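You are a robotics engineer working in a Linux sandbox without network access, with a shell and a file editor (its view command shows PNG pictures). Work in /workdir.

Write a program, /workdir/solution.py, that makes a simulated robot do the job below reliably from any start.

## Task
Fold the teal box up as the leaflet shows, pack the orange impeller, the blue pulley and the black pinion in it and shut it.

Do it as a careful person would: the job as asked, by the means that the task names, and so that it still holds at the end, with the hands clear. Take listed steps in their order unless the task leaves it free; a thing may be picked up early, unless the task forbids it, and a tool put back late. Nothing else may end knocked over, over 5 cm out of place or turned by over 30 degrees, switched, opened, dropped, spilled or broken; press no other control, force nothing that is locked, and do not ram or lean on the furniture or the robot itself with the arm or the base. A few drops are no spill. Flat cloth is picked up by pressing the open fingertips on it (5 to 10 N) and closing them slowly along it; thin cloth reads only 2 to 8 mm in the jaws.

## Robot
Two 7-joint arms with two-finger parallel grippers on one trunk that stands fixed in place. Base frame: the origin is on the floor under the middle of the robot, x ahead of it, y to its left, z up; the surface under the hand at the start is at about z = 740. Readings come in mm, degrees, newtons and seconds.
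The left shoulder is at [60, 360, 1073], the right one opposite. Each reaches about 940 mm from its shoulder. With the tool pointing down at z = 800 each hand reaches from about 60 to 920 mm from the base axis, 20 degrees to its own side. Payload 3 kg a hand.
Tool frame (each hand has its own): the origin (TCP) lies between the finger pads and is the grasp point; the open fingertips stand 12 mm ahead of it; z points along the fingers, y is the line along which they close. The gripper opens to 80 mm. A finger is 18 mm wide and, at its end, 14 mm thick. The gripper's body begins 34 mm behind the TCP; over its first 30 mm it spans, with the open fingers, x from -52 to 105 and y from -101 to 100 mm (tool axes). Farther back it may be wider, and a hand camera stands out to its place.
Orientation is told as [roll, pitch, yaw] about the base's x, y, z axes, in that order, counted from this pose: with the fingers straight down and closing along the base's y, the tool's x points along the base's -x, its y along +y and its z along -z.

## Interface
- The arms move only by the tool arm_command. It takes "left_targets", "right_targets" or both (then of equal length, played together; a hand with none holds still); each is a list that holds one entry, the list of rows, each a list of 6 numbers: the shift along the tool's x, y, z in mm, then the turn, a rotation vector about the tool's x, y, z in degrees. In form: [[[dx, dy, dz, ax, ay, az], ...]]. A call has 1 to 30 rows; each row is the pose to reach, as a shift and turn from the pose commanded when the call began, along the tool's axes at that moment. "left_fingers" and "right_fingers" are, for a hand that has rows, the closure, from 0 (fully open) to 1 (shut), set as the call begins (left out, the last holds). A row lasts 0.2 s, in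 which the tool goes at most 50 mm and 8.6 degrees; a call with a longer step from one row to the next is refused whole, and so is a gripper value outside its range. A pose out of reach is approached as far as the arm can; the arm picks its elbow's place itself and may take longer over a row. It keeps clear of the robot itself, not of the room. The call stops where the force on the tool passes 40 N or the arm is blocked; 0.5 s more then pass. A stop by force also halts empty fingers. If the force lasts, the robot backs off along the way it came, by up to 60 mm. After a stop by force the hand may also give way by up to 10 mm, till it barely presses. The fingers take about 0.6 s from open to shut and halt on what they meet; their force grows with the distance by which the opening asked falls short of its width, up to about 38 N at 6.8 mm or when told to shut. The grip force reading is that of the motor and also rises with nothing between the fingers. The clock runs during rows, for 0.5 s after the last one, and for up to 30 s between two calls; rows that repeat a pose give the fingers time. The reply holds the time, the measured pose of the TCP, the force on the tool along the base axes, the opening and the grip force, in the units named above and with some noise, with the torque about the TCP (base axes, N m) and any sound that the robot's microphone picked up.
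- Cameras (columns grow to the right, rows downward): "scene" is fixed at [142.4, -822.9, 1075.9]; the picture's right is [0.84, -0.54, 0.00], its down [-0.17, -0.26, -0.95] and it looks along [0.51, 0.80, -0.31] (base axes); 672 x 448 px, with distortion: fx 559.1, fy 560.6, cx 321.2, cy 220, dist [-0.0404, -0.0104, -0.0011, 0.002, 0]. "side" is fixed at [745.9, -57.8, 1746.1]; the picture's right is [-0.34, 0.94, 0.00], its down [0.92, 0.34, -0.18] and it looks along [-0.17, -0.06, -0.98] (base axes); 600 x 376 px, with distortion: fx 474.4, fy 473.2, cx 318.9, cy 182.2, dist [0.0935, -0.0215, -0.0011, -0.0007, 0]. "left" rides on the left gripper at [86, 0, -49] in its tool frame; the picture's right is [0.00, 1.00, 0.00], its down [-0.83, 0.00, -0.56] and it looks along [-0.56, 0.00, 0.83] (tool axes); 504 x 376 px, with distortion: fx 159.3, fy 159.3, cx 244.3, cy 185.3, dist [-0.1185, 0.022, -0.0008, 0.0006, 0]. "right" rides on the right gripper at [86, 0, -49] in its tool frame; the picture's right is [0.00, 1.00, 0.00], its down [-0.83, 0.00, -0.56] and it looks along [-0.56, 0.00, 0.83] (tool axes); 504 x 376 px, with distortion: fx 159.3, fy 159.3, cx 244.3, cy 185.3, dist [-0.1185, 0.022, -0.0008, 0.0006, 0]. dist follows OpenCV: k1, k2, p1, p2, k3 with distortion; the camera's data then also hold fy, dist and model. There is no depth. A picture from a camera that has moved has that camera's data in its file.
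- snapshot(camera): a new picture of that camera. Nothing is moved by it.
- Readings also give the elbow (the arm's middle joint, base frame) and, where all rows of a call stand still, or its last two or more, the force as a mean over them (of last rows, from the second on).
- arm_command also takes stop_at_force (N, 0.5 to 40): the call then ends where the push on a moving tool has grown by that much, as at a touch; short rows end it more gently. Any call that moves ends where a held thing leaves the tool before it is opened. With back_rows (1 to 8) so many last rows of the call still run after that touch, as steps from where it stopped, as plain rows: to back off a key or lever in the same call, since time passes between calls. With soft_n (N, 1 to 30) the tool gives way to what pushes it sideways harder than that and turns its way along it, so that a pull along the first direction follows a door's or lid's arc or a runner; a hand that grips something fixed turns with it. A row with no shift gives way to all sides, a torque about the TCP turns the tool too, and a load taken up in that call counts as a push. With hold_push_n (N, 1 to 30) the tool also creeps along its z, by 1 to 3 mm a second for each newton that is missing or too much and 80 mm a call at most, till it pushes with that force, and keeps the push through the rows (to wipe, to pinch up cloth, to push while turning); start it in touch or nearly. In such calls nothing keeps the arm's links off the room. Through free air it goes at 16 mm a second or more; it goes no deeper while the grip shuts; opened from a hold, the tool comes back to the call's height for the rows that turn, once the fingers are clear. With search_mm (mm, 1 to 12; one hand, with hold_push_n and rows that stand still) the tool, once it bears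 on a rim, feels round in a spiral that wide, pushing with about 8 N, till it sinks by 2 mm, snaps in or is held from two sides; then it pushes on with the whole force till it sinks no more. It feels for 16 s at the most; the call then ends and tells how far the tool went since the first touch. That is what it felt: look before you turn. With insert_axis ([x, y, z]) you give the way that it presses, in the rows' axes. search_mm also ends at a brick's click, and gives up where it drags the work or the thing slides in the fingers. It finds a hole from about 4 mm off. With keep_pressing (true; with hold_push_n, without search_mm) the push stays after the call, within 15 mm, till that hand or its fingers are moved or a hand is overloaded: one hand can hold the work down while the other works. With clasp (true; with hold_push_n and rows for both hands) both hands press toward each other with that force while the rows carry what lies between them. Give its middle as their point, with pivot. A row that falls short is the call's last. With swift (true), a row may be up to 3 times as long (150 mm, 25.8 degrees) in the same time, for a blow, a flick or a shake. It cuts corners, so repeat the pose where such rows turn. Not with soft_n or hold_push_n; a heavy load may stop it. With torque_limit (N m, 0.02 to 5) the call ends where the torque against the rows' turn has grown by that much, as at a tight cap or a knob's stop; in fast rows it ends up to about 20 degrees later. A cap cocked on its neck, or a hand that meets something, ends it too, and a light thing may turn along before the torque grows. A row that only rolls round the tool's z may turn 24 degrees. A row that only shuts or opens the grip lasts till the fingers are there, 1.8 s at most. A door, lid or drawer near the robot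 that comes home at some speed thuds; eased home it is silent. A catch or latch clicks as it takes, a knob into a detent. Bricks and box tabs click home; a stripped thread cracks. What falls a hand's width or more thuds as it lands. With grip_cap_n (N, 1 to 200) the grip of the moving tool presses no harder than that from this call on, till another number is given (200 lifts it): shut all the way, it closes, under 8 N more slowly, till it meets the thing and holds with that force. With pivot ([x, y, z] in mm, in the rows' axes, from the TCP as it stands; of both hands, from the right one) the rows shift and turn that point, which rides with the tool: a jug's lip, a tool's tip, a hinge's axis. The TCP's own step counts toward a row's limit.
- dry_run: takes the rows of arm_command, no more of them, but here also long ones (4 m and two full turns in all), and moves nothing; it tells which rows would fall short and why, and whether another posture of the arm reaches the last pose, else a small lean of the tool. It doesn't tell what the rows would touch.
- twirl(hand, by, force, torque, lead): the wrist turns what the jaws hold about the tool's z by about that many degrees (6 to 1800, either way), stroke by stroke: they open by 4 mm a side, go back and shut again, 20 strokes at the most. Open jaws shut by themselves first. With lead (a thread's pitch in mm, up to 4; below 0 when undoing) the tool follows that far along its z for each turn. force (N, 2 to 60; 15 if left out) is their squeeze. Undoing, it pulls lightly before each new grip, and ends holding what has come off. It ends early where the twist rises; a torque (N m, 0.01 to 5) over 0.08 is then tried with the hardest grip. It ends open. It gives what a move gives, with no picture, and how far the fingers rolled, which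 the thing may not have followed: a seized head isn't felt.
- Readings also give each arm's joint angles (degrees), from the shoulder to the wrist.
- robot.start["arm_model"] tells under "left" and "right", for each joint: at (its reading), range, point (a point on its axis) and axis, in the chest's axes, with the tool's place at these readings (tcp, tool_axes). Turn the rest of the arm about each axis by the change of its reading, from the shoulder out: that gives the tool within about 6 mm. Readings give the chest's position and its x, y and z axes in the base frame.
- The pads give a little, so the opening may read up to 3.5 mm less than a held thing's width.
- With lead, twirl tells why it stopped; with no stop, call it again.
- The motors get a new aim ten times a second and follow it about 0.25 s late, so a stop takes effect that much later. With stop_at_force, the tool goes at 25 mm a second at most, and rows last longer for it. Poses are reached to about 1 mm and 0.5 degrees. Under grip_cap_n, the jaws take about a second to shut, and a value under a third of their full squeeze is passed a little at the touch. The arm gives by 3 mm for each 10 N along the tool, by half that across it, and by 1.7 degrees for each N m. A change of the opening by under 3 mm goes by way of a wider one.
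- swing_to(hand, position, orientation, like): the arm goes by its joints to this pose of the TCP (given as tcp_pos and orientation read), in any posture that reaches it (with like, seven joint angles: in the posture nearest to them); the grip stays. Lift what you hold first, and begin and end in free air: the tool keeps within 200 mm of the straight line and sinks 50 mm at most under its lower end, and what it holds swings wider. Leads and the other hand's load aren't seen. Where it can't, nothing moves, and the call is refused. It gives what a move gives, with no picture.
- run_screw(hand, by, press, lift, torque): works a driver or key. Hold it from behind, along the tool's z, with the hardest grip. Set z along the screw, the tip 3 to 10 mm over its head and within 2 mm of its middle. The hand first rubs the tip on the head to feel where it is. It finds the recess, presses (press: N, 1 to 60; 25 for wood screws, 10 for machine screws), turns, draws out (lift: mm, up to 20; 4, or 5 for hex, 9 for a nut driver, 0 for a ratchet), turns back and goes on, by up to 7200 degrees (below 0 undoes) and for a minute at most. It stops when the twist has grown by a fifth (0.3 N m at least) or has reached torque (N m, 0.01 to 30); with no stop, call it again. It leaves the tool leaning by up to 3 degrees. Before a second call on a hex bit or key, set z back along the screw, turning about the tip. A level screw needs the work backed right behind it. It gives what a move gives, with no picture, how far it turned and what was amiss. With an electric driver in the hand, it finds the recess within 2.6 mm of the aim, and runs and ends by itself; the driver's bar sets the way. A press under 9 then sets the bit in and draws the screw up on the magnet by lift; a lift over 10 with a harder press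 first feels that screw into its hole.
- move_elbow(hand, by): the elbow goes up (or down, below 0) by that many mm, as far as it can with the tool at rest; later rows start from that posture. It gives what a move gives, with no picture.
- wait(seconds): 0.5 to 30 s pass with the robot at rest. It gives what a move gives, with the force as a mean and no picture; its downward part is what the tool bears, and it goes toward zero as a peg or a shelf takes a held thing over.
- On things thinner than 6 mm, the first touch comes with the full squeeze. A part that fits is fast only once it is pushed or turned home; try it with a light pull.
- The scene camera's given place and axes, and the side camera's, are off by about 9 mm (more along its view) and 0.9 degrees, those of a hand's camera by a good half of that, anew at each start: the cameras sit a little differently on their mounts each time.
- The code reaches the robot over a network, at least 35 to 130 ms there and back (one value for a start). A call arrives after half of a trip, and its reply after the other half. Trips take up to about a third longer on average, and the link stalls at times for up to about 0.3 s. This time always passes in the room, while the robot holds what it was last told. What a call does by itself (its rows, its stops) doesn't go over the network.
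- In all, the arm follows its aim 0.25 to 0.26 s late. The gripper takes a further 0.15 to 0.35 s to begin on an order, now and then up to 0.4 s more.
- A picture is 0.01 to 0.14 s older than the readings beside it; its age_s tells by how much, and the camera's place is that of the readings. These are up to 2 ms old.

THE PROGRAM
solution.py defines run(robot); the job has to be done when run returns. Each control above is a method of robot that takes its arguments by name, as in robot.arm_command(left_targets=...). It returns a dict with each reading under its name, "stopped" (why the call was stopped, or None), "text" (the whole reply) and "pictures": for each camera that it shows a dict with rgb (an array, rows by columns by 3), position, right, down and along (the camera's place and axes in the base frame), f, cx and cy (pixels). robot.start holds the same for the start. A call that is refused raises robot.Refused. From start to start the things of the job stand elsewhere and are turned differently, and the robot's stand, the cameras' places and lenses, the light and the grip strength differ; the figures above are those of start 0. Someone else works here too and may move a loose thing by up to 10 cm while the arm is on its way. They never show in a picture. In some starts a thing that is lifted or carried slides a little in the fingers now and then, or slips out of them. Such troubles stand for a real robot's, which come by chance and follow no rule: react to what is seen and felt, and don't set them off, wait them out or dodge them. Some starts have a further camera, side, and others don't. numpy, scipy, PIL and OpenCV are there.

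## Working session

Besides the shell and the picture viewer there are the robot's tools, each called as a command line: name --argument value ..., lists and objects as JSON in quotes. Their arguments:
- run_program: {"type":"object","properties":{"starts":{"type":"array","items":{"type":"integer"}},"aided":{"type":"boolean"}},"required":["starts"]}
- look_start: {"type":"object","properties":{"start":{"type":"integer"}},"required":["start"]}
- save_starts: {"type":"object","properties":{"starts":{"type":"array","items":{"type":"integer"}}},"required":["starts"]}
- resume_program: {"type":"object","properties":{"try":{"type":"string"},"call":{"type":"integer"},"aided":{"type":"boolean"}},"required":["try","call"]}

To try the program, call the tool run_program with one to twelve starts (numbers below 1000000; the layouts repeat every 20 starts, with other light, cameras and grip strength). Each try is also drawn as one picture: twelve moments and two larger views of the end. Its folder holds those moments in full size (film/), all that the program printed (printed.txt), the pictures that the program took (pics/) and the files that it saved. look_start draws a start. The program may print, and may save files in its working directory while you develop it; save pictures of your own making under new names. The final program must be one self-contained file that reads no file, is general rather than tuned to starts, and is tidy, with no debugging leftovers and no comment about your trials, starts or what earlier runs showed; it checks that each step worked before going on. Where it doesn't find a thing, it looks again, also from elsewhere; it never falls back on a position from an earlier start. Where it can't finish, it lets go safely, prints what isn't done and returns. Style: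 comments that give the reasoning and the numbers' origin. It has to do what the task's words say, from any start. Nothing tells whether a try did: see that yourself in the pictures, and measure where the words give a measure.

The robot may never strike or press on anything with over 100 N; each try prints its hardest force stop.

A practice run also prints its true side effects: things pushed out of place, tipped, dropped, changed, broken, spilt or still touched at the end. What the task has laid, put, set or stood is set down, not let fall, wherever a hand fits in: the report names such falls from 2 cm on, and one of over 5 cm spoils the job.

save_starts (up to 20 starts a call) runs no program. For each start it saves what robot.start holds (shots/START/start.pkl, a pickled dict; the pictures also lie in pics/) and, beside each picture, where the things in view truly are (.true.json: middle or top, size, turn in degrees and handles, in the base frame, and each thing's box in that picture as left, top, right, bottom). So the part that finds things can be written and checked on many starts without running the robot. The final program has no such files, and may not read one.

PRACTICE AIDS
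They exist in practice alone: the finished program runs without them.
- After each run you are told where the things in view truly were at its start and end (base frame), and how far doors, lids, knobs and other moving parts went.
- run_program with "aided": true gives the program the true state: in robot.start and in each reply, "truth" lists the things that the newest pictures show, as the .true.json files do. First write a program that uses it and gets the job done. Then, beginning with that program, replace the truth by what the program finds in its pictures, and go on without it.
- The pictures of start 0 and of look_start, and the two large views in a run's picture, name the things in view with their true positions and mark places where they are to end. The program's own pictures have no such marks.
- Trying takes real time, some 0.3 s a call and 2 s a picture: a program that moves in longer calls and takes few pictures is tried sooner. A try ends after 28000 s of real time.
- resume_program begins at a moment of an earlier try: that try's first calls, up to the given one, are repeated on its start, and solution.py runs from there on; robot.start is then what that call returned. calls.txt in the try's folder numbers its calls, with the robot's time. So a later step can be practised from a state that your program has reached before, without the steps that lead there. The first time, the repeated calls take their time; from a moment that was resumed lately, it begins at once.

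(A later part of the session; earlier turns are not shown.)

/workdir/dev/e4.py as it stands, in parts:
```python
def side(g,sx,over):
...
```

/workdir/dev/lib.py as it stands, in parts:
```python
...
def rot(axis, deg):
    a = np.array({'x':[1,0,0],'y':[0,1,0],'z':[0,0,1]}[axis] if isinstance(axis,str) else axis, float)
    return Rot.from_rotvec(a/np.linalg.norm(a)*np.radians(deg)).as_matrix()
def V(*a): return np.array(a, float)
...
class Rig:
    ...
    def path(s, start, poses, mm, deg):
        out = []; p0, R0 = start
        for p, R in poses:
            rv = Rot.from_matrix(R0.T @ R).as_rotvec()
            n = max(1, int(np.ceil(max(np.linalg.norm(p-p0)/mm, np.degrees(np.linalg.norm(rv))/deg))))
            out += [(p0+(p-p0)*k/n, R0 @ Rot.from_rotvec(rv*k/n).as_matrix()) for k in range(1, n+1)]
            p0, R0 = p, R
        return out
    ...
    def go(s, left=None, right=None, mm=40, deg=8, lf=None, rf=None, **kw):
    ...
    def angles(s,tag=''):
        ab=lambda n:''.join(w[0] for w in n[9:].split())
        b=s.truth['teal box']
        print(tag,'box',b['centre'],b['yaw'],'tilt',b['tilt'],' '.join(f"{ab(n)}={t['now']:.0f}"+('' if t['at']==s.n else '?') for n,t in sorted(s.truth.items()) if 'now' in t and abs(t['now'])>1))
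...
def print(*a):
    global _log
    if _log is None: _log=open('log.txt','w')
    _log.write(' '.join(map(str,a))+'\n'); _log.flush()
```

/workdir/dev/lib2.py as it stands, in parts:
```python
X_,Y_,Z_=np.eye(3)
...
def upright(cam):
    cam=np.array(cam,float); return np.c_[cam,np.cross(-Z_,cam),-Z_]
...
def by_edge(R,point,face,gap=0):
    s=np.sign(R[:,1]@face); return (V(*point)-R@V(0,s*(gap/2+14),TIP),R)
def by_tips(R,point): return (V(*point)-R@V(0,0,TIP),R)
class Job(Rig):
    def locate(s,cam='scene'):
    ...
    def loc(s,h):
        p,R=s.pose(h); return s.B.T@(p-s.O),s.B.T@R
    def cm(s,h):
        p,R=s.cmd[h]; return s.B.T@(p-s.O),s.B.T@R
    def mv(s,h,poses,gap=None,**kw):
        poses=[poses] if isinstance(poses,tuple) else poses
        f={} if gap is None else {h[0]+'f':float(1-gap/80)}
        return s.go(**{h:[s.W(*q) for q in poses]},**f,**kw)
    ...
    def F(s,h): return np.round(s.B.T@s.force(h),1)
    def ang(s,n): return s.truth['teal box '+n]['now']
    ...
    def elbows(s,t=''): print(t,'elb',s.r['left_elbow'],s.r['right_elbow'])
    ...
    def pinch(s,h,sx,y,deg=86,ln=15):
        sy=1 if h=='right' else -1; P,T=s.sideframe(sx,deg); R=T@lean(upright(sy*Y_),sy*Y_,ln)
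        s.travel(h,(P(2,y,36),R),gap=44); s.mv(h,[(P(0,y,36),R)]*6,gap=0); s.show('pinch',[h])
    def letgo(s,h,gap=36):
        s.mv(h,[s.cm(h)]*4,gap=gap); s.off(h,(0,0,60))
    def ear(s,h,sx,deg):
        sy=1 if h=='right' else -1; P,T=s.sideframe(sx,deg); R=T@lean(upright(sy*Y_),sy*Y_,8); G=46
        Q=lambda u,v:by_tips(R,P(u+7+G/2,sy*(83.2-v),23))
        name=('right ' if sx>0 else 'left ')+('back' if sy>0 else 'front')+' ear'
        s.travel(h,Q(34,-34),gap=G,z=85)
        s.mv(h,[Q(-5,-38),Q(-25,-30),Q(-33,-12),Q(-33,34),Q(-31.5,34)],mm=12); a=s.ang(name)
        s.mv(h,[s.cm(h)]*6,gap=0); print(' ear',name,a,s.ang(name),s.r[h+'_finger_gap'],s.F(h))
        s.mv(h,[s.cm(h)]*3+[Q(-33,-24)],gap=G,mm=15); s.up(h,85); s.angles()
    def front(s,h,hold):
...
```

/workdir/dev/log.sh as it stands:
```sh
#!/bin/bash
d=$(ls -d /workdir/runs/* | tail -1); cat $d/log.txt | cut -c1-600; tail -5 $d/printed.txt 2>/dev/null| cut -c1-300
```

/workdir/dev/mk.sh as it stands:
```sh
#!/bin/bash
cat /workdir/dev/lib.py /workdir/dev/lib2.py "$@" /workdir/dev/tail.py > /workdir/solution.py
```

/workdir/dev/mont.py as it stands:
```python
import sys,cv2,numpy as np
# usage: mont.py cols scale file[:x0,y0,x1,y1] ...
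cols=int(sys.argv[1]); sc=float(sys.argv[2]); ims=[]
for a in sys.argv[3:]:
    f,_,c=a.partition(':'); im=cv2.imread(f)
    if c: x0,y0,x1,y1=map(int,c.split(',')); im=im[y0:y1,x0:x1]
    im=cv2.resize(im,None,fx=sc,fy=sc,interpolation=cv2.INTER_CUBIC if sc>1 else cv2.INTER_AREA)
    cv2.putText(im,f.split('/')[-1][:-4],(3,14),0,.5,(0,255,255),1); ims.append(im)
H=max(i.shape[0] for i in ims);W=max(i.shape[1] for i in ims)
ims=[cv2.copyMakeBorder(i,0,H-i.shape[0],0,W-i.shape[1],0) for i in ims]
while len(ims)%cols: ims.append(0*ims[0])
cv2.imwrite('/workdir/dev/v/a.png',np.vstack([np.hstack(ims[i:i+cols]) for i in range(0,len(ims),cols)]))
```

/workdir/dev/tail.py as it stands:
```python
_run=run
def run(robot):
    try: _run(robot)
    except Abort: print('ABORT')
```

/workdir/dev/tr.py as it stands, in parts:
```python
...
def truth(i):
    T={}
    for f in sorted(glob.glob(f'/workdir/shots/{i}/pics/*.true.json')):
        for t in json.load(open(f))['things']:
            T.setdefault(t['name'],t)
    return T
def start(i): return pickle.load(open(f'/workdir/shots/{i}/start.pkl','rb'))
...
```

```bash
cd /workdir; dev/log.sh
```

```text
[2 yaw 170.2] box [580.0, -120.0, 742.0] 170.0 tilt 0 
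 elb [101.0, 340.6, 1397.5] [149.9, -353.1, 1388.5]
 elb [101.0, 340.6, 1397.5] [149.9, -353.1, 1388.5]
[7 yaw 170.4] box [582.0, -121.0, 741.0] 170.0 tilt 0 
 bite [-5.7  1.8 -0.1] [9.6 2.8 2.8]
 peel [-1.9 -0.9  0. ] [0.8 0.3 0. ]
 box [587.0, -122.0, 741.0] 171.0 tilt 0 rs=17
 box [587.0, -122.0, 741.0] 171.0 tilt 0 rs=17
 elb [309.0, 204.2, 1216.1] [213.0, -303.1, 1355.6]
[13 yaw 171.5] box [587.0, -122.0, 741.0] 171.0 tilt 0 rs=17
 fold [1.9 0.2 5.2] [ 9.8  1.9 12.6]
 box [587.0, -122.0, 741.0] 171.0 tilt 0 rbe=-36 rfe=-36 rs=149
[17 yaw 171.5] box [587.0, -122.0, 741.0] 171.0 tilt 0 rbe=-18 rfe=-18 rs=78
[22 yaw 171.7] box [586.0, -122.0, 741.0] 171.0 tilt 0 rbe=-18 rfe=-18 rs=78?
 elb [270.8, 327.2, 1323.8] [187.9, -355.4, 1370.6]
pinch t=42.0 | r [82.1 49.5 38.6] F[-0.6  0.2  0.6] g2.8
moved t=45.0 | r [224.9 112.   38.8] F[-0.5  0.3  0.7] g2.8
[28 yaw 179.7] box [429.0, -150.0, 742.0] 180.0 tilt 0 rbe=-18 rfe=-18 rs=78
[33 yaw 179.8] box [429.0, -151.0, 741.0] 180.0 tilt 0 rbe=-18? rfe=-18 rs=78
 bite [4.1 3.2 2. ] [-11.    3.9   0.3]
 peel [ 1.7 -2.3 -1.5] [ 0.5 -0.1  0.9]
 box [427.0, -152.0, 741.0] 179.0 tilt 0 ls=13 rbe=-18 rfe=-18 rs=78
 box [428.0, -152.0, 741.0] 179.0 tilt 0 ls=13 rbe=-18 rfe=-18 rs=78
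 elb [251.4, 193.4, 1280.2] [276.1, -325.0, 1317.1]
[39 yaw 179.0] box [428.0, -152.0, 741.0] 179.0 tilt 0 ls=13 rbe=-18 rfe=-18 rs=78
 fold [-2.8  0.7  6.6] [-3.8  3.4 15.3]
 box [428.0, -152.0, 741.0] 179.0 tilt 0 lbe=-28 lfe=-28 ls=147 rbe=-18 rfe=-18 rs=78
[43 yaw 179.0] box [428.0, -152.0, 741.0] 179.0 tilt 0 lbe=-12 lfe=-12 ls=77 rbe=-18 rfe=-18 rs=78
[48 yaw 179.0] box [428.0, -152.0, 742.0] 179.0 tilt 0 lbe=-12 lfe=-12 ls=77? rbe=-18 rfe=-18? rs=78?
 elb [147.6, 308.7, 1383.3] [89.7, -352.2, 1397.4]
EARS 47
pinch t=90.6 | l [ 84.1 -55.2  36.9] F[-1.  -0.5  1.1] g2.8
[51 yaw 179.0] box [428.0, -152.0, 742.0] 179.0 tilt 0 lbe=-12 lfe=-12? ls=77? rbe=-18 rfe=-18 rs=86
   !! right hand out of reach, approached as far as the arm can: row 5 (row 5: joint 4 at its end (1 is at the shoulder); short by 13.0 mm and 1.0 degrees) call 51
ABORT
```

View /workdir/runs/031_start2/film.png

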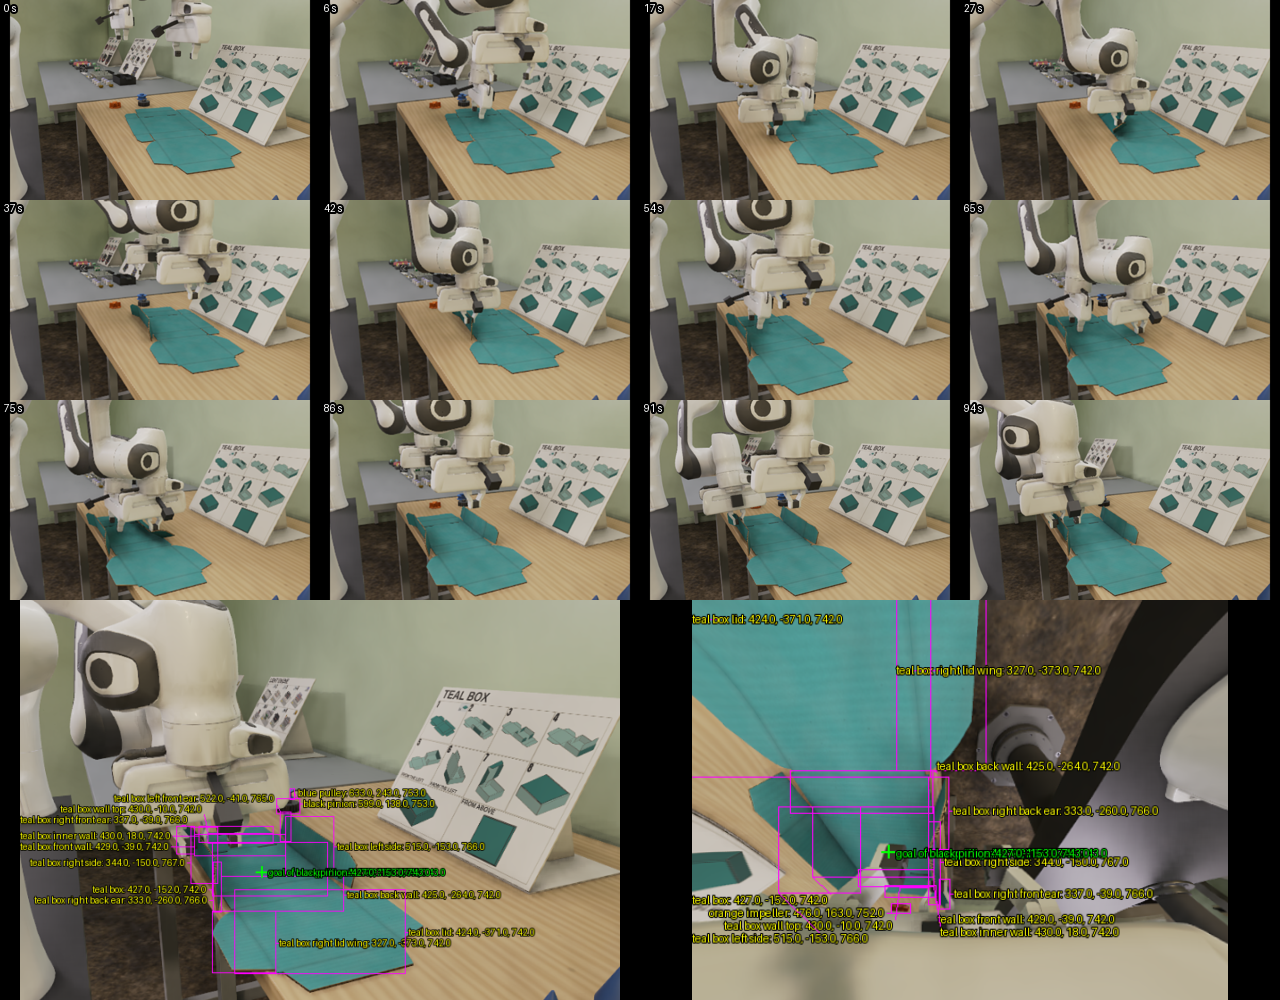

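```bash
cd /workdir
python3 - <<E
import sys; sys.path.insert(0,'dev')
from tr import *
s=start(2); print(s['arm_model']['right'])
for i in range(20):
    T=truth(i); l=T.get('box leaflet'); print(i,T['teal box']['centre'][:2],l and (l['centre'],l['size'],l['yaw'],l.get('tilt')))
E
sed -n 44,54p runs/031_start2/calls.txt | cut -c1-150
cat >> dev/lib2.py <<E
    def shift(s,h,x,y,yaw=180):
        p,R=s.cmd[h]; B=rot('z',yaw); O=V(x,y,740)
        s.go(**{h:[(p+Z_,R),(O+B@s.B.T@(p-s.O)+Z_,B@s.B.T@R),(O+B@s.B.T@(p-s.O),B@s.B.T@R)]},mm=15,deg=2)
E
cat > dev/e5.py <<E
def run(robot):
    g=Job(robot); g.locate()
    for hold,h,y in (('left','right',-55),('right','left',50)):
        g.pinch(hold,1,y); 
        if hold=='left': g.shift(hold,490,-110)
        g.locate()
        g.ear(h,1,86); g.locate(); g.ear(h,-1,g.ang('left side')); g.locate()
        if hold=='left': g.letgo(hold); g.mv(hold,(V(0,-220,130),upright(-Y_)))
    print('FRONT',g.n-1)
    g.front('left','right'); g.letgo('right'); g.locate()
E
dev/mk.sh dev/e5.py
```

```text
{'at': [11.05, 7.34, 5.1, 122.37, -0.84, 50.32, 16.65], 'range': [[-164.0, 164.0], [-99.0, 99.0], [-164.0, 164.0], [6.0, 174.0], [-164.0, 164.0], [-33.0, 179.0], [-209.0, 119.0]], 'point': [[60.0, -360.0, 0.0], [60.0, -360.0, 0.0], [99.6, -352.3, 313.4], [178.2, -329.4, 302.9], [512.2, -230.9, 121.2], [512.2, -230.9, 121.2], [596.5, -205.6, 14.2]], 'axis': [[0.0, 0.0, 1.0], [-0.1916, 0.9815, 0.0], [0.1254, 0.0245, 0.9918], [-0.2774, 0.9607, 0.0114], [0.7374, 0.2205, -0.6385], [-0.2865, 0.9581, 0.0], [0.0, 0.0, -1.0]], 'slides': [False, False, False, False, False, False, False], 'tcp': [596.5, -205.6, -85.8], 'tool_axes': [[-1.0, 0.0001, 0.0], [0.0001, 1.0, 0.0], [0.0, 0.0, -1.0]]}
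0 [643.0, -149.0] None
1 [450.0, -61.0] ([788.0, -185.0, 873.0], [420.0, 193.0, 265.0], -85.0, 0)
2 [580.0, -120.0] ([835.0, -209.0, 873.0], [420.0, 193.0, 265.0], -92.0, 0)
3 [523.0, -204.0] None
4 [462.0, -231.0] ([860.0, -130.0, 873.0], [420.0, 193.0, 265.0], -105.0, 0)
5 [517.0, -173.0] None
6 [634.0, -141.0] None
7 [562.0, -63.0] ([848.0, -197.0, 873.0], [420.0, 193.0, 265.0], -82.0, 0)
8 [505.0, -224.0] None
9 [648.0, -224.0] None
10 [590.0, -52.0] ([837.0, -191.0, 873.0], [420.0, 193.0, 265.0], -88.0, 0)
11 [594.0, -193.0] ([874.0, -284.0, 873.0], [420.0, 193.0, 265.0], -77.0, 0)
12 [490.0, -113.0] ([864.0, -95.0, 873.0], [420.0, 193.0, 265.0], -100.0, 0)
13 [513.0, -187.0] ([836.0, -215.0, 873.0], [420.0, 193.0, 265.0], -101.0, 0)
14 [628.0, -177.0] ([941.0, -222.0, 873.0], [420.0, 193.0, 265.0], -87.0, 0)
15 [534.0, -124.0] ([809.0, -328.0, 873.0], [420.0, 193.0, 265.0], -99.0, 0)
16 [558.0, -53.0] None
17 [521.0, -100.0] None
18 [487.0, -48.0] ([806.0, -251.0, 873.0], [420.0, 193.0, 265.0], -87.0, 0)
19 [472.0, -176.0] None
44 81.2 s arm_command
45 82.7 s arm_command
46 85.7 s arm_command
47 85.8 s snapshot
48 88.8 s arm_command
49 90.6 s arm_command
50 90.7 s snapshot
51 93.9 s arm_command
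52 94.0 s snapshot
```

resume_program --try "runs/031_start2" --call 47 --aided true

```text
start 2: the program ran to its end; ended at 132 s after 26 calls; force stops 0; side effects: flat box right side is still touched; flat box right front ear is still touched; picture: runs/032_start2/film.png
truly, at the start (base frame, mm): teal box middle [580.0, -120.0, 742.0], turned 170.0 degrees; orange impeller middle [476.0, 163.0, 752.0], turned 87.0 degrees; teal box inside top [580.0, -122.0, 743.0], turned 170.0 degrees; blue pulley middle [633.0, 243.0, 753.0], turned -96.0 degrees; black pinion middle [599.0, 138.0, 753.0], turned -170.0 degrees; teal box back wall middle [561.0, -231.0, 742.0], turned to -0.1 degrees (shut 90.0, open 0.0); teal box left back ear middle [667.0, -249.0, 742.0], turned to -0.0 degrees (shut 90.0, open 0.0); teal box left side middle [686.0, -138.0, 742.0], turned to -0.0 degrees (shut 90.0, open 0.0); box leaflet middle [835.0, -209.0, 873.0], turned -92.0 degrees; teal box right back ear middle [456.0, -212.0, 742.0], turned to -0.0 degrees (shut 90.0, open 0.0); teal box lid middle [543.0, -336.0, 741.0], turned to 0.1 degrees (shut 90.0, open 0.0); teal box left lid wing middle [638.0, -356.0, 741.0], turned to 0.0 degrees (shut 90.0, open 0.0); teal box right side middle [474.0, -102.0, 742.0], turned to -0.0 degrees (shut 90.0, open 0.0); teal box right lid wing middle [447.0, -323.0, 741.0], turned to 0.0 degrees (shut 90.0, open 0.0); teal box front wall middle [599.0, -10.0, 742.0], turned to 0.0 degrees (shut 90.0, open 0.0); teal box left front ear middle [705.0, -28.0, 742.0], turned to 0.0 degrees (shut 90.0, open 0.0)
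truly, at the end (base frame, mm): teal box middle [489.0, -110.0, 742.0], turned -180.0 degrees; orange impeller middle [476.0, 163.0, 752.0], turned 87.0 degrees; teal box inside top [489.0, -111.0, 743.0], turned -180.0 degrees; blue pulley middle [633.0, 243.0, 753.0], turned -96.0 degrees; black pinion middle [599.0, 138.0, 753.0], turned -170.0 degrees; teal box right front ear middle [431.0, -42.0, 769.0], turned to 122.1 degrees (shut 90.0, open 0.0); teal box right back ear middle [435.0, -191.0, 769.0], turned to 94.2 degrees (shut 90.0, open 0.0); teal box right side middle [406.0, -110.0, 767.0], turned to 86.1 degrees (shut 90.0, open 0.0); teal box front wall middle [489.0, 3.0, 742.0], turned to 0.1 degrees (shut 90.0, open 0.0); teal box wall top middle [489.0, 32.0, 742.0], turned to 0.2 degrees (shut 90.0, open 0.0); teal box back wall middle [490.0, -222.0, 742.0], turned to -0.1 degrees (shut 90.0, open 0.0); teal box inner wall middle [489.0, 60.0, 742.0], turned to -0.0 degrees (shut 90.0, open 0.0); teal box left back ear middle [551.0, -191.0, 774.0], turned to 94.0 degrees (shut 90.0, open 0.0); teal box right lid wing middle [393.0, -333.0, 742.0], turned to 0.3 degrees (shut 90.0, open 0.0); teal box left front ear middle [584.0, 3.0, 764.0], turned to -11.7 degrees (shut 90.0, open 0.0); teal box left side middle [578.0, -109.0, 766.0], turned to 72.8 degrees (shut 90.0, open 0.0)
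truly, parts that move: teal box back wall turns from 90 (shut) to 0 (open) degrees: -0.1 at the start, -0.1 to 0.1 on the way, -0.1 at the end; teal box left back ear turns from 90 (shut) to 0 (open) degrees: -0 at the start, -28.4 to 172 on the way, 94 at the end; teal box left side turns from 90 (shut) to 0 (open) degrees: -0 at the start, -0 to 147.4 on the way, 72.8 at the end; teal box right back ear turns from 90 (shut) to 0 (open) degrees: -0 at the start, -35.9 to 172.1 on the way, 94.2 at the end; teal box lid turns from 90 (shut) to 0 (open) degrees: 0.1 at the start, -0.1 to 0.1 on the way, -0 at the end; teal box left lid wing turns from 90 (shut) to 0 (open) degrees: 0 at the start, 0 to 0.1 on the way, 0.1 at the end; teal box right side turns from 90 (shut) to 0 (open) degrees: -0 at the start, -0 to 149.4 on the way, 86.1 at the end; teal box right lid wing turns from 90 (shut) to 0 (open) degrees: 0 at the start, 0 to 0.3 on the way, 0.3 at the end
```

```bash
cd /workdir; dev/log.sh
```

```text
[2 yaw 179.0] box [428.0, -152.0, 742.0] 179.0 tilt 0 lbe=-12 lfe=-12 rbe=-18
pinch t=90.7 | l [ 84.8 -55.9  38.1] F[-1.1 -0.   0.1] g2.5
[6 yaw 179.9] box [490.0, -110.0, 741.0] -180.0 tilt 0 lbe=-12? lfe=-12 ls=77 rbe=-18 rfe=-18 rs=86
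 ear right back ear 152.6 172.1 8.0 [-2.7  0.6  1. ]
 box [490.0, -110.0, 742.0] -180.0 tilt 0 lbe=-12 lfe=-12? ls=77 rbe=94 rfe=-18 rs=86
[12 yaw -179.7] box [490.0, -110.0, 742.0] -180.0 tilt 0 lbe=-12 lfe=-12? ls=77 rbe=94 rfe=-18 rs=86
 ear left back ear 147.3 172.0 7.7 [ 1.   1.3 -0.1]
 box [490.0, -110.0, 742.0] -180.0 tilt 0 lbe=94 lfe=-12? ls=73 rbe=94 rfe=-18 rs=86
[18 yaw -179.7] box [490.0, -110.0, 742.0] -180.0 tilt 0 lbe=94 lfe=-12? ls=73 rbe=94 rfe=-18 rs=86
pinch t=126.4 | r [84.4 49.7 38.5] F[-0.2 -0.4  0.5] g2.5
[24 yaw -179.7] box [489.0, -109.0, 742.0] -180.0 tilt 0 lbe=94 lfe=-12 ls=73 rbe=94 rfe=-18 rs=86
   !! left hand out of reach, approached as far as the arm can: row 10 (row 10: the arm would meet the other arm; short by 6.0 mm and 0.0 degrees) call 25
ABORT
```

```bash
cd /workdir
sed -n 18,27p runs/032_start2/calls.txt; python3 - <<E
import re
s=open('dev/lib2.py').read()
s=s.replace("def ear(s,h,sx,deg):","def ear(s,h,sx,deg,sq=True):").replace("s.mv(h,[s.cm(h)]*6,gap=0); print(' ear'","sq and s.mv(h,[s.cm(h)]*6,gap=0); print(' ear'").replace("s.mv(h,[s.cm(h)]*3+[Q(-33,-24)],gap=G,mm=15)","s.mv(h,[s.cm(h)]*(3*sq)+[Q(-33,-24)],gap=G,mm=15)")
open('dev/lib2.py','w').write(s)
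E
cat > dev/e5.py <<E
def run(robot):
    g=Job(robot); g.locate()
    for hold,h,y in (('right','left',68),):
        g.pinch(hold,1,y,ln=17); 
        g.locate()
        g.ear(h,1,86,False); g.locate(); g.ear(h,-1,g.ang('left side'),False); g.locate()
    print('FRONT',g.n-1)
    g.front('left','right'); g.letgo('right'); g.locate()
E
dev/mk.sh dev/e5.py
```

```text
18 32.3 s arm_command
19 33.7 s arm_command
20 36.7 s arm_command
21 36.8 s snapshot
22 39.6 s arm_command
23 42.0 s arm_command
24 45.0 s arm_command
25 47.5 s arm_command
26 48.5 s arm_command
27 48.5 s snapshot
```

```bash
cd /workdir; head -3 runs/032_start2/calls.txt; tail -8 runs/032_start2/calls.txt; wc -l runs/032_start2/calls.txt
```

```text
1 0.1 s snapshot
2 2.9 s arm_command
3 5.7 s arm_command
66 120.7 s arm_command
67 122.3 s arm_command
68 124.6 s arm_command
69 126.4 s arm_command
70 126.5 s snapshot
71 129.1 s arm_command
72 131.7 s arm_command
73 131.8 s snapshot
73 runs/032_start2/calls.txt
```

resume_program --try "runs/032_start2" --call 67 --aided true

```text
start 2: the program ran to its end; ended at 148 s after 17 calls; force stops 1, the hardest at 40 N; side effects: flat box right side is still touched; order impeller is still touched; picture: runs/033_start2/film.png
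truly, at the start (base frame, mm): teal box middle [580.0, -120.0, 742.0], turned 170.0 degrees; orange impeller middle [476.0, 163.0, 752.0], turned 87.0 degrees; teal box inside top [580.0, -122.0, 743.0], turned 170.0 degrees; blue pulley middle [633.0, 243.0, 753.0], turned -96.0 degrees; black pinion middle [599.0, 138.0, 753.0], turned -170.0 degrees; teal box back wall middle [561.0, -231.0, 742.0], turned to -0.1 degrees (shut 90.0, open 0.0); teal box left back ear middle [667.0, -249.0, 742.0], turned to -0.0 degrees (shut 90.0, open 0.0); teal box left side middle [686.0, -138.0, 742.0], turned to -0.0 degrees (shut 90.0, open 0.0); box leaflet middle [835.0, -209.0, 873.0], turned -92.0 degrees; teal box right back ear middle [456.0, -212.0, 742.0], turned to -0.0 degrees (shut 90.0, open 0.0); teal box lid middle [543.0, -336.0, 741.0], turned to 0.1 degrees (shut 90.0, open 0.0); teal box left lid wing middle [638.0, -356.0, 741.0], turned to 0.0 degrees (shut 90.0, open 0.0); teal box right side middle [474.0, -102.0, 742.0], turned to -0.0 degrees (shut 90.0, open 0.0); teal box right lid wing middle [447.0, -323.0, 741.0], turned to 0.0 degrees (shut 90.0, open 0.0); teal box front wall middle [599.0, -10.0, 742.0], turned to 0.0 degrees (shut 90.0, open 0.0); teal box left front ear middle [705.0, -28.0, 742.0], turned to 0.0 degrees (shut 90.0, open 0.0)
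truly, at the end (base frame, mm): teal box middle [489.0, -110.0, 752.0], turned -180.0 degrees; orange impeller middle [472.0, 165.0, 752.0], turned 88.0 degrees; teal box inside top [490.0, -111.0, 753.0], turned -180.0 degrees; blue pulley middle [633.0, 243.0, 753.0], turned -96.0 degrees; black pinion middle [599.0, 138.0, 753.0], turned -170.0 degrees; teal box right back ear middle [435.0, -196.0, 787.0], turned to 84.0 degrees (shut 90.0, open 0.0); teal box right side middle [406.0, -110.0, 785.0], turned to 80.8 degrees (shut 90.0, open 0.0); teal box inner wall middle [488.0, 60.0, 751.0], turned to -0.0 degrees (shut 90.0, open 0.0); teal box wall top middle [488.0, 32.0, 751.0], turned to 0.2 degrees (shut 90.0, open 0.0); teal box back wall middle [490.0, -222.0, 752.0], turned to -0.1 degrees (shut 90.0, open 0.0); teal box front wall middle [489.0, 3.0, 751.0], turned to 0.0 degrees (shut 90.0, open 0.0); teal box left back ear middle [557.0, -190.0, 780.0], turned to 94.0 degrees (shut 90.0, open 0.0); teal box right front ear middle [434.0, -20.0, 786.0], turned to 77.2 degrees (shut 90.0, open 0.0); teal box right lid wing middle [395.0, -333.0, 761.0], turned to 0.3 degrees (shut 90.0, open 0.0); teal box left front ear middle [556.0, -19.0, 780.0], turned to 76.0 degrees (shut 90.0, open 0.0); teal box lid middle [491.0, -329.0, 752.0], turned to 0.1 degrees (shut 90.0, open 0.0)
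truly, parts that move: teal box back wall turns from 90 (shut) to 0 (open) degrees: -0.1 at the start, -0.1 to 0 on the way, -0.1 at the end; teal box left back ear turns from 90 (shut) to 0 (open) degrees: -0 at the start, -11.7 to 172 on the way, 94 at the end; teal box left side turns from 90 (shut) to 0 (open) degrees: -0 at the start, -0 to 77.4 on the way, 69.1 at the end; teal box right back ear turns from 90 (shut) to 0 (open) degrees: -0 at the start, -18.3 to 172.1 on the way, 84 at the end; teal box lid turns from 90 (shut) to 0 (open) degrees: 0.1 at the start, -0.1 to 0.1 on the way, 0.1 at the end; teal box left lid wing turns from 90 (shut) to 0 (open) degrees: 0 at the start, 0 to 0.1 on the way, 0.1 at the end; teal box right side turns from 90 (shut) to 0 (open) degrees: -0 at the start, -0 to 86.4 on the way, 80.8 at the end; teal box right lid wing turns from 90 (shut) to 0 (open) degrees: 0 at the start, 0 to 0.3 on the way, 0.3 at the end
```

```bash
cd /workdir; dev/log.sh
```

```text
[2 yaw -179.6] box [490.0, -110.0, 742.0] -180.0 tilt 0 lbe=94 lfe=-12 ls=73 rbe=94 rfe=-18
pinch t=126.4 | r [83.5 68.4 38.1] F[0.5 0.5 0.4] g2.5
[5 yaw -179.3] box [490.0, -109.0, 742.0] -179.0 tilt 0 lbe=94 lfe=-12 ls=73? rbe=84 rfe=-18 rs=86
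 ear right front ear 150.2 150.2 45.6 [-0.8 -0.1  0. ]
 box [490.0, -109.0, 742.0] -179.0 tilt 0 lbe=94 lfe=-12 ls=73? rbe=84 rfe=77 rs=86
[10 yaw -179.3] box [490.0, -109.0, 742.0] -179.0 tilt 0 lbe=94 lfe=-12 ls=73? rbe=84 rfe=77 rs=86
 ear left front ear 149.6 149.6 45.9 [1.1 0.2 1.5]
 box [491.0, -109.0, 742.0] -180.0 tilt 0 lbe=94 lfe=76 ls=69 rbe=84 rfe=77 rs=86
[15 yaw -179.7] box [490.0, -109.0, 742.0] -180.0 tilt 0 lbe=94 lfe=76 ls=69 rbe=84 rfe=77 rs=86
FRONT 14
   STOP stopped in row 15 (left hand): the force on the tool passed its limit at 40 N (the readings are from after the stop); the commande call 16
ABORT
```

```bash
cd /workdir; sed -i 's/sy\*Y_,8); G=46/sy*Y_,8); G=34/' dev/lib2.py
cat > dev/e5.py <<E
def run(robot):
    g=Job(robot); g.locate()
    for hold,h,y in (('left','right',-55),('right','left',62)):
        g.pinch(hold,1,y,deg=88,ln=17); 
        if hold=='left': g.shift(hold,490,-170)
        g.locate()
        g.ear(h,1,88,hold=='left'); g.locate(); g.ear(h,-1,g.ang('left side'),hold=='left'); g.locate()
        if hold=='left': g.letgo(hold); g.mv(hold,(V(0,-220,130),upright(-Y_)))
    print('FRONT',g.n-1)
    g.front('left','right'); g.letgo('right'); g.locate()
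E
dev/mk.sh dev/e5.py
```

```text
(no output)
```

resume_program --try "runs/031_start2" --call 47 --aided true

```text
start 2: the program ran to its end; ended at 132 s after 26 calls; force stops 0; side effects: flat box right side is still touched; flat box right front ear is still touched; picture: runs/034_start2/film.png
truly, at the start (base frame, mm): teal box middle [580.0, -120.0, 742.0], turned 170.0 degrees; orange impeller middle [476.0, 163.0, 752.0], turned 87.0 degrees; teal box inside top [580.0, -122.0, 743.0], turned 170.0 degrees; blue pulley middle [633.0, 243.0, 753.0], turned -96.0 degrees; black pinion middle [599.0, 138.0, 753.0], turned -170.0 degrees; teal box back wall middle [561.0, -231.0, 742.0], turned to -0.1 degrees (shut 90.0, open 0.0); teal box left back ear middle [667.0, -249.0, 742.0], turned to -0.0 degrees (shut 90.0, open 0.0); teal box left side middle [686.0, -138.0, 742.0], turned to -0.0 degrees (shut 90.0, open 0.0); box leaflet middle [835.0, -209.0, 873.0], turned -92.0 degrees; teal box right back ear middle [456.0, -212.0, 742.0], turned to -0.0 degrees (shut 90.0, open 0.0); teal box lid middle [543.0, -336.0, 741.0], turned to 0.1 degrees (shut 90.0, open 0.0); teal box left lid wing middle [638.0, -356.0, 741.0], turned to 0.0 degrees (shut 90.0, open 0.0); teal box right side middle [474.0, -102.0, 742.0], turned to -0.0 degrees (shut 90.0, open 0.0); teal box right lid wing middle [447.0, -323.0, 741.0], turned to 0.0 degrees (shut 90.0, open 0.0); teal box front wall middle [599.0, -10.0, 742.0], turned to 0.0 degrees (shut 90.0, open 0.0); teal box left front ear middle [705.0, -28.0, 742.0], turned to 0.0 degrees (shut 90.0, open 0.0)
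truly, at the end (base frame, mm): teal box middle [489.0, -170.0, 742.0], turned -180.0 degrees; orange impeller middle [476.0, 163.0, 752.0], turned 87.0 degrees; teal box inside top [489.0, -172.0, 743.0], turned -180.0 degrees; blue pulley middle [633.0, 243.0, 753.0], turned -96.0 degrees; black pinion middle [599.0, 138.0, 753.0], turned -170.0 degrees; teal box right front ear middle [423.0, -111.0, 768.0], turned to 144.2 degrees (shut 90.0, open 0.0); teal box right back ear middle [435.0, -251.0, 768.0], turned to 94.3 degrees (shut 90.0, open 0.0); teal box right side middle [406.0, -170.0, 767.0], turned to 88.1 degrees (shut 90.0, open 0.0); teal box front wall middle [488.0, -58.0, 742.0], turned to 0.1 degrees (shut 90.0, open 0.0); teal box back wall middle [489.0, -282.0, 742.0], turned to -0.1 degrees (shut 90.0, open 0.0); teal box wall top middle [488.0, -29.0, 742.0], turned to 0.2 degrees (shut 90.0, open 0.0); teal box inner wall middle [488.0, -1.0, 742.0], turned to -0.0 degrees (shut 90.0, open 0.0); teal box left back ear middle [551.0, -251.0, 774.0], turned to 93.8 degrees (shut 90.0, open 0.0); teal box right lid wing middle [392.0, -393.0, 742.0], turned to 0.3 degrees (shut 90.0, open 0.0); teal box left side middle [578.0, -170.0, 766.0], turned to 72.9 degrees (shut 90.0, open 0.0); teal box left front ear middle [583.0, -58.0, 764.0], turned to -11.7 degrees (shut 90.0, open 0.0)
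truly, parts that move: teal box back wall turns from 90 (shut) to 0 (open) degrees: -0.1 at the start, -0.2 to 0.2 on the way, -0.1 at the end; teal box left back ear turns from 90 (shut) to 0 (open) degrees: -0 at the start, -11.7 to 172 on the way, 93.8 at the end; teal box left side turns from 90 (shut) to 0 (open) degrees: -0 at the start, -0 to 77.7 on the way, 72.9 at the end; teal box right back ear turns from 90 (shut) to 0 (open) degrees: -0 at the start, -18.3 to 172 on the way, 94.3 at the end; teal box lid turns from 90 (shut) to 0 (open) degrees: 0.1 at the start, -0.1 to 0.1 on the way, 0 at the end; teal box left lid wing turns from 90 (shut) to 0 (open) degrees: 0 at the start, 0 to 0 on the way, 0 at the end; teal box right side turns from 90 (shut) to 0 (open) degrees: -0 at the start, -0 to 89.9 on the way, 88.1 at the end; teal box right lid wing turns from 90 (shut) to 0 (open) degrees: 0 at the start, 0 to 0.3 on the way, 0.3 at the end
```

```bash
cd /workdir; dev/log.sh
```

```text
[2 yaw 179.0] box [428.0, -152.0, 742.0] 179.0 tilt 0 lbe=-12 lfe=-12 rbe=-18
pinch t=90.7 | l [ 83.6 -55.6  38.1] F[-0.2  0.3  0.7] g2.7
[6 yaw -180.0] box [489.0, -171.0, 742.0] 180.0 tilt 0 lbe=-12? lfe=-12 ls=77 rbe=-18 rfe=-18 rs=88
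 ear right back ear 153.1 172.0 8.0 [1.9 1.  0.1]
 box [489.0, -171.0, 742.0] -180.0 tilt 0 lbe=-12 lfe=-12? ls=77 rbe=94 rfe=-18 rs=88
[12 yaw -180.0] box [489.0, -171.0, 742.0] -180.0 tilt 0 lbe=-12 lfe=-12? ls=77 rbe=94 rfe=-18 rs=88
 ear left back ear 147.3 172.0 8.0 [-5.   2.5 -0.2]
 box [489.0, -171.0, 742.0] -180.0 tilt 0 lbe=94 lfe=-12? ls=73 rbe=94 rfe=-18 rs=88
[18 yaw -180.0] box [489.0, -171.0, 741.0] -180.0 tilt 0 lbe=94 lfe=-12? ls=73 rbe=94 rfe=-18 rs=88
pinch t=126.0 | r [82.9 61.3 38.7] F[-0.6 -0.4  0. ] g2.6
[24 yaw 179.9] box [489.0, -170.0, 742.0] -180.0 tilt 0 lbe=94 lfe=-12 ls=73? rbe=94 rfe=-18 rs=88
   !! left hand out of reach, approached as far as the arm can: row 12 (row 12: the arm would meet the other arm; short by 10.0 mm and 0.0 degrees) call 25
ABORT
```

```bash
cd /workdir; sed -i 's/sy\*Y_,8); G=34/sy*Y_,17); G=34/' dev/lib2.py
cat > dev/e5.py <<E
def run(robot):
    g=Job(robot); g.locate()
    for hold,h,y in (('right','left',62),):
        g.pinch(hold,1,y,deg=88,ln=19); 
        g.locate()
        g.ear(h,1,88,hold=='left'); g.elbows(); g.locate(); g.ear(h,-1,g.ang('left side'),hold=='left'); g.locate()
    print('FRONT',g.n-1)
    g.front('left','right'); g.letgo('right'); g.locate()
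E
dev/mk.sh dev/e5.py
```

```text
(no output)
```

resume_program --try "runs/034_start2" --call 67 --aided true

```text
start 2: the program ran to its end; ended at 161 s after 23 calls; force stops 1, the hardest at 50 N; side effects: flat box inner is still touched; flat box right side is still touched; picture: runs/035_start2/film.png
truly, at the start (base frame, mm): teal box middle [580.0, -120.0, 742.0], turned 170.0 degrees; orange impeller middle [476.0, 163.0, 752.0], turned 87.0 degrees; teal box inside top [580.0, -122.0, 743.0], turned 170.0 degrees; blue pulley middle [633.0, 243.0, 753.0], turned -96.0 degrees; black pinion middle [599.0, 138.0, 753.0], turned -170.0 degrees; teal box back wall middle [561.0, -231.0, 742.0], turned to -0.1 degrees (shut 90.0, open 0.0); teal box left back ear middle [667.0, -249.0, 742.0], turned to -0.0 degrees (shut 90.0, open 0.0); teal box left side middle [686.0, -138.0, 742.0], turned to -0.0 degrees (shut 90.0, open 0.0); box leaflet middle [835.0, -209.0, 873.0], turned -92.0 degrees; teal box right back ear middle [456.0, -212.0, 742.0], turned to -0.0 degrees (shut 90.0, open 0.0); teal box lid middle [543.0, -336.0, 741.0], turned to 0.1 degrees (shut 90.0, open 0.0); teal box left lid wing middle [638.0, -356.0, 741.0], turned to 0.0 degrees (shut 90.0, open 0.0); teal box right side middle [474.0, -102.0, 742.0], turned to -0.0 degrees (shut 90.0, open 0.0); teal box right lid wing middle [447.0, -323.0, 741.0], turned to 0.0 degrees (shut 90.0, open 0.0); teal box front wall middle [599.0, -10.0, 742.0], turned to 0.0 degrees (shut 90.0, open 0.0); teal box left front ear middle [705.0, -28.0, 742.0], turned to 0.0 degrees (shut 90.0, open 0.0)
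truly, at the end (base frame, mm): teal box middle [491.0, -174.0, 741.0], turned 179.0 degrees; orange impeller middle [476.0, 163.0, 752.0], turned 87.0 degrees; teal box inside top [491.0, -176.0, 743.0], turned 179.0 degrees; blue pulley middle [633.0, 243.0, 753.0], turned -96.0 degrees; black pinion middle [599.0, 138.0, 753.0], turned -170.0 degrees; teal box wall top middle [492.0, -91.0, 793.0], turned to 84.4 degrees (shut 90.0, open 0.0); teal box inner wall middle [492.0, -119.0, 790.0], turned to 12.7 degrees (shut 90.0, open 0.0); teal box right back ear middle [437.0, -255.0, 768.0], turned to 92.8 degrees (shut 90.0, open 0.0); teal box front wall middle [492.0, -88.0, 767.0], turned to 90.2 degrees (shut 90.0, open 0.0); teal box right front ear middle [440.0, -90.0, 768.0], turned to 89.9 degrees (shut 90.0, open 0.0); teal box right side middle [409.0, -173.0, 767.0], turned to 88.8 degrees (shut 90.0, open 0.0); teal box left front ear middle [545.0, -98.0, 767.0], turned to 102.0 degrees (shut 90.0, open 0.0); teal box back wall middle [490.0, -286.0, 741.0], turned to 0.0 degrees (shut 90.0, open 0.0); teal box left side middle [573.0, -175.0, 767.0], turned to 89.4 degrees (shut 90.0, open 0.0); teal box left back ear middle [543.0, -256.0, 767.0], turned to 93.8 degrees (shut 90.0, open 0.0); teal box right lid wing middle [392.0, -395.0, 742.0], turned to 0.4 degrees (shut 90.0, open 0.0)
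truly, parts that move: teal box back wall turns from 90 (shut) to 0 (open) degrees: -0.1 at the start, -0.2 to 0.2 on the way, 0 at the end; teal box left back ear turns from 90 (shut) to 0 (open) degrees: -0 at the start, -11.7 to 172 on the way, 93.8 at the end; teal box left side turns from 90 (shut) to 0 (open) degrees: -0 at the start, -0 to 89.4 on the way, 89.4 at the end; teal box right back ear turns from 90 (shut) to 0 (open) degrees: -0 at the start, -18.3 to 172 on the way, 92.8 at the end; teal box lid turns from 90 (shut) to 0 (open) degrees: 0.1 at the start, -0.1 to 0.1 on the way, -0.1 at the end; teal box left lid wing turns from 90 (shut) to 0 (open) degrees: 0 at the start, 0 to 0 on the way, 0 at the end; teal box right side turns from 90 (shut) to 0 (open) degrees: -0 at the start, -0 to 89.9 on the way, 88.8 at the end; teal box right lid wing turns from 90 (shut) to 0 (open) degrees: 0 at the start, 0 to 0.4 on the way, 0.4 at the end
```

```bash
cd /workdir; dev/log.sh
```

```text
[2 yaw 179.9] box [489.0, -171.0, 742.0] -180.0 tilt 0 lbe=94 lfe=-12 ls=73 rbe=94 rfe=-18
pinch t=126.2 | r [81.7 61.8 38.3] F[-0.   0.5  1.2] g2.5
[5 yaw 179.7] box [491.0, -171.0, 741.0] 180.0 tilt 0 lbe=94 lfe=-12 ls=73? rbe=93 rfe=-18 rs=88
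 ear right front ear 151.1 151.1 33.7 [-1.2 -0.7  0.4]
 box [491.0, -171.0, 742.0] 180.0 tilt 0 lbe=94 lfe=-12 ls=73? rbe=93 rfe=77 rs=88
 elb [241.3, 261.4, 1323.7] [214.1, -304.5, 1358.3]
[10 yaw 179.7] box [491.0, -171.0, 741.0] 180.0 tilt 0 lbe=94 lfe=-12 ls=73? rbe=93 rfe=77 rs=88
 ear left front ear 150.4 150.4 33.8 [1.  0.1 1.4]
 box [491.0, -171.0, 741.0] 180.0 tilt 0 lbe=94 lfe=76 ls=68 rbe=93 rfe=77 rs=88
[15 yaw 179.8] box [491.0, -171.0, 742.0] 180.0 tilt 0 lbe=94 lfe=76 ls=68 rbe=93 rfe=77 rs=88
FRONT 14
 bite [ 0.7  0.1 -0.2] [-1.  -1.7 -0.3]
 box [490.0, -172.0, 751.0] 180.0 tilt 5 lbe=94 lfe=76 ls=68? rbe=93 rfe=77 rs=83
 down [0.6 3.  0.1] [-1.1 -5.1 -0.2] [ 2.6  7.1 15.8]
 box [490.0, -173.0, 741.0] 180.0 tilt 0 fw=4 iw=2 lbe=94 lfe=76 ls=68? rbe=93 rfe=77 rs=88 wt=2
 up [-0.3 -1.   2.4]
 box [490.0, -173.0, 741.0] 179.0 tilt 0 fw=78 iw=9 lbe=94 lfe=85 ls=68 rbe=93 rfe=88 rs=88 wt=21
 over [ 1.6 -7.1  7.3]
 box [490.0, -173.0, 741.0] 179.0 tilt 0 fw=91 iw=16 lbe=94 lfe=118 ls=84 rbe=93 rfe=90 rs=88 wt=70
   STOP stopped in row 5 (left hand): the force on the tool passed its limit at 50 N (the readings are from after the stop); the commanded call 22
ABORT
```

```bash
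cd /workdir; ls runs/035_start2/pics | tail -4; tail -12 runs/035_start2/calls.txt; python3 dev/mont.py 2 1 runs/035_start2/film/11*.png runs/035_start2/film/10*.png; ls runs/035_start2/film
```

```text
105_scene.json
105_scene.png
116_scene.json
116_scene.png
79 141.3 s arm_command
80 142.3 s arm_command
81 142.4 s snapshot
82 143.6 s arm_command
83 147.2 s arm_command
84 149.0 s arm_command
85 151.7 s arm_command
86 153.3 s arm_command
87 156.1 s arm_command
88 158.9 s arm_command
89 160.4 s arm_command
90 160.5 s snapshot
00_86s.png
01_91s.png
02_102s.png
03_108s.png
04_122s.png
05_122s.png
06_133s.png
07_134s.png
08_142s.png
09_152s.png
10_160s.png
11_161s.png
```

View /workdir/runs/035_start2/film.png

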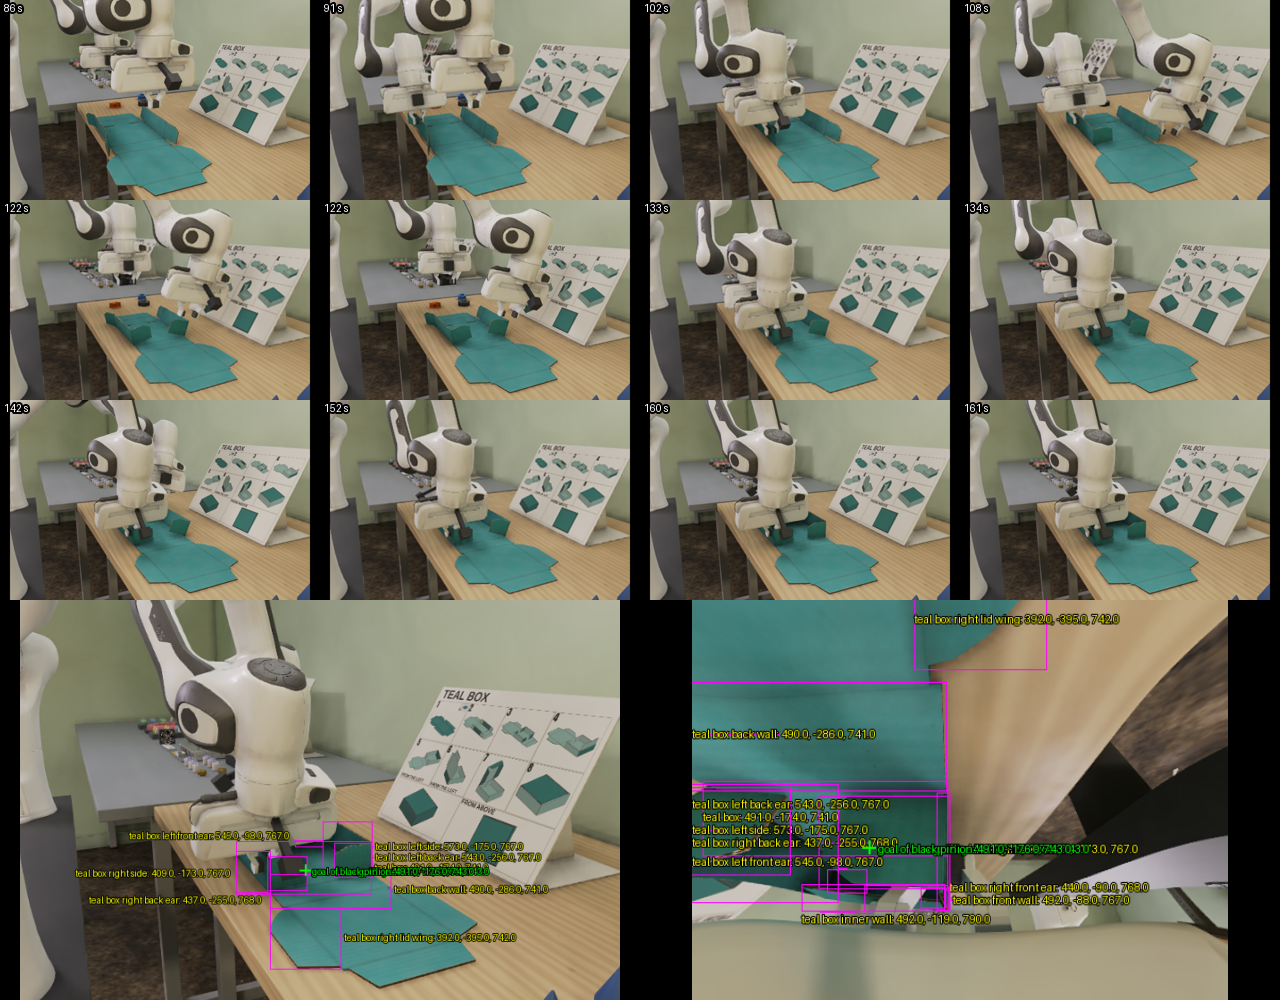

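```bash
cd /workdir
cat > dev/e5.py <<E
def run(robot):
    g=Job(robot); g.locate(); h='left'; g.strict=False
    R=upright(X_); G=37; x=10
    E=lambda y,z:by_edge(R,(x,y,z),Y_,G)
    print(g.loc(h)[0]-E(-42,55)[0])
    for k in range(6):
        g.mv(h,[E(-42,52)]*2,mm=4); print('dn',g.F(h)); g.angles()
        g.mv(h,[E(-42,66)]*2,mm=7); g.angles()
    g.mv(h,E(-42,20),mm=4,stop_at_force=18); print(' dn',g.F(h),g.loc(h)[0]-E(-42,20)[0]); g.angles()
    if g.r['stopped']: return
    for gap,y in ((24,-78),(0,-83.2)):
        r=g.mv(h,[by_tips(R,(x,y,20))]*6,gap=gap); print(' sq',g.F(h),g.r[h+'_finger_gap'],r['text'][-300:]); g.angles()
    g.letgo(h,30); g.letgo('right'); g.locate()
E
dev/mk.sh dev/e5.py
```

```text
(no output)
```

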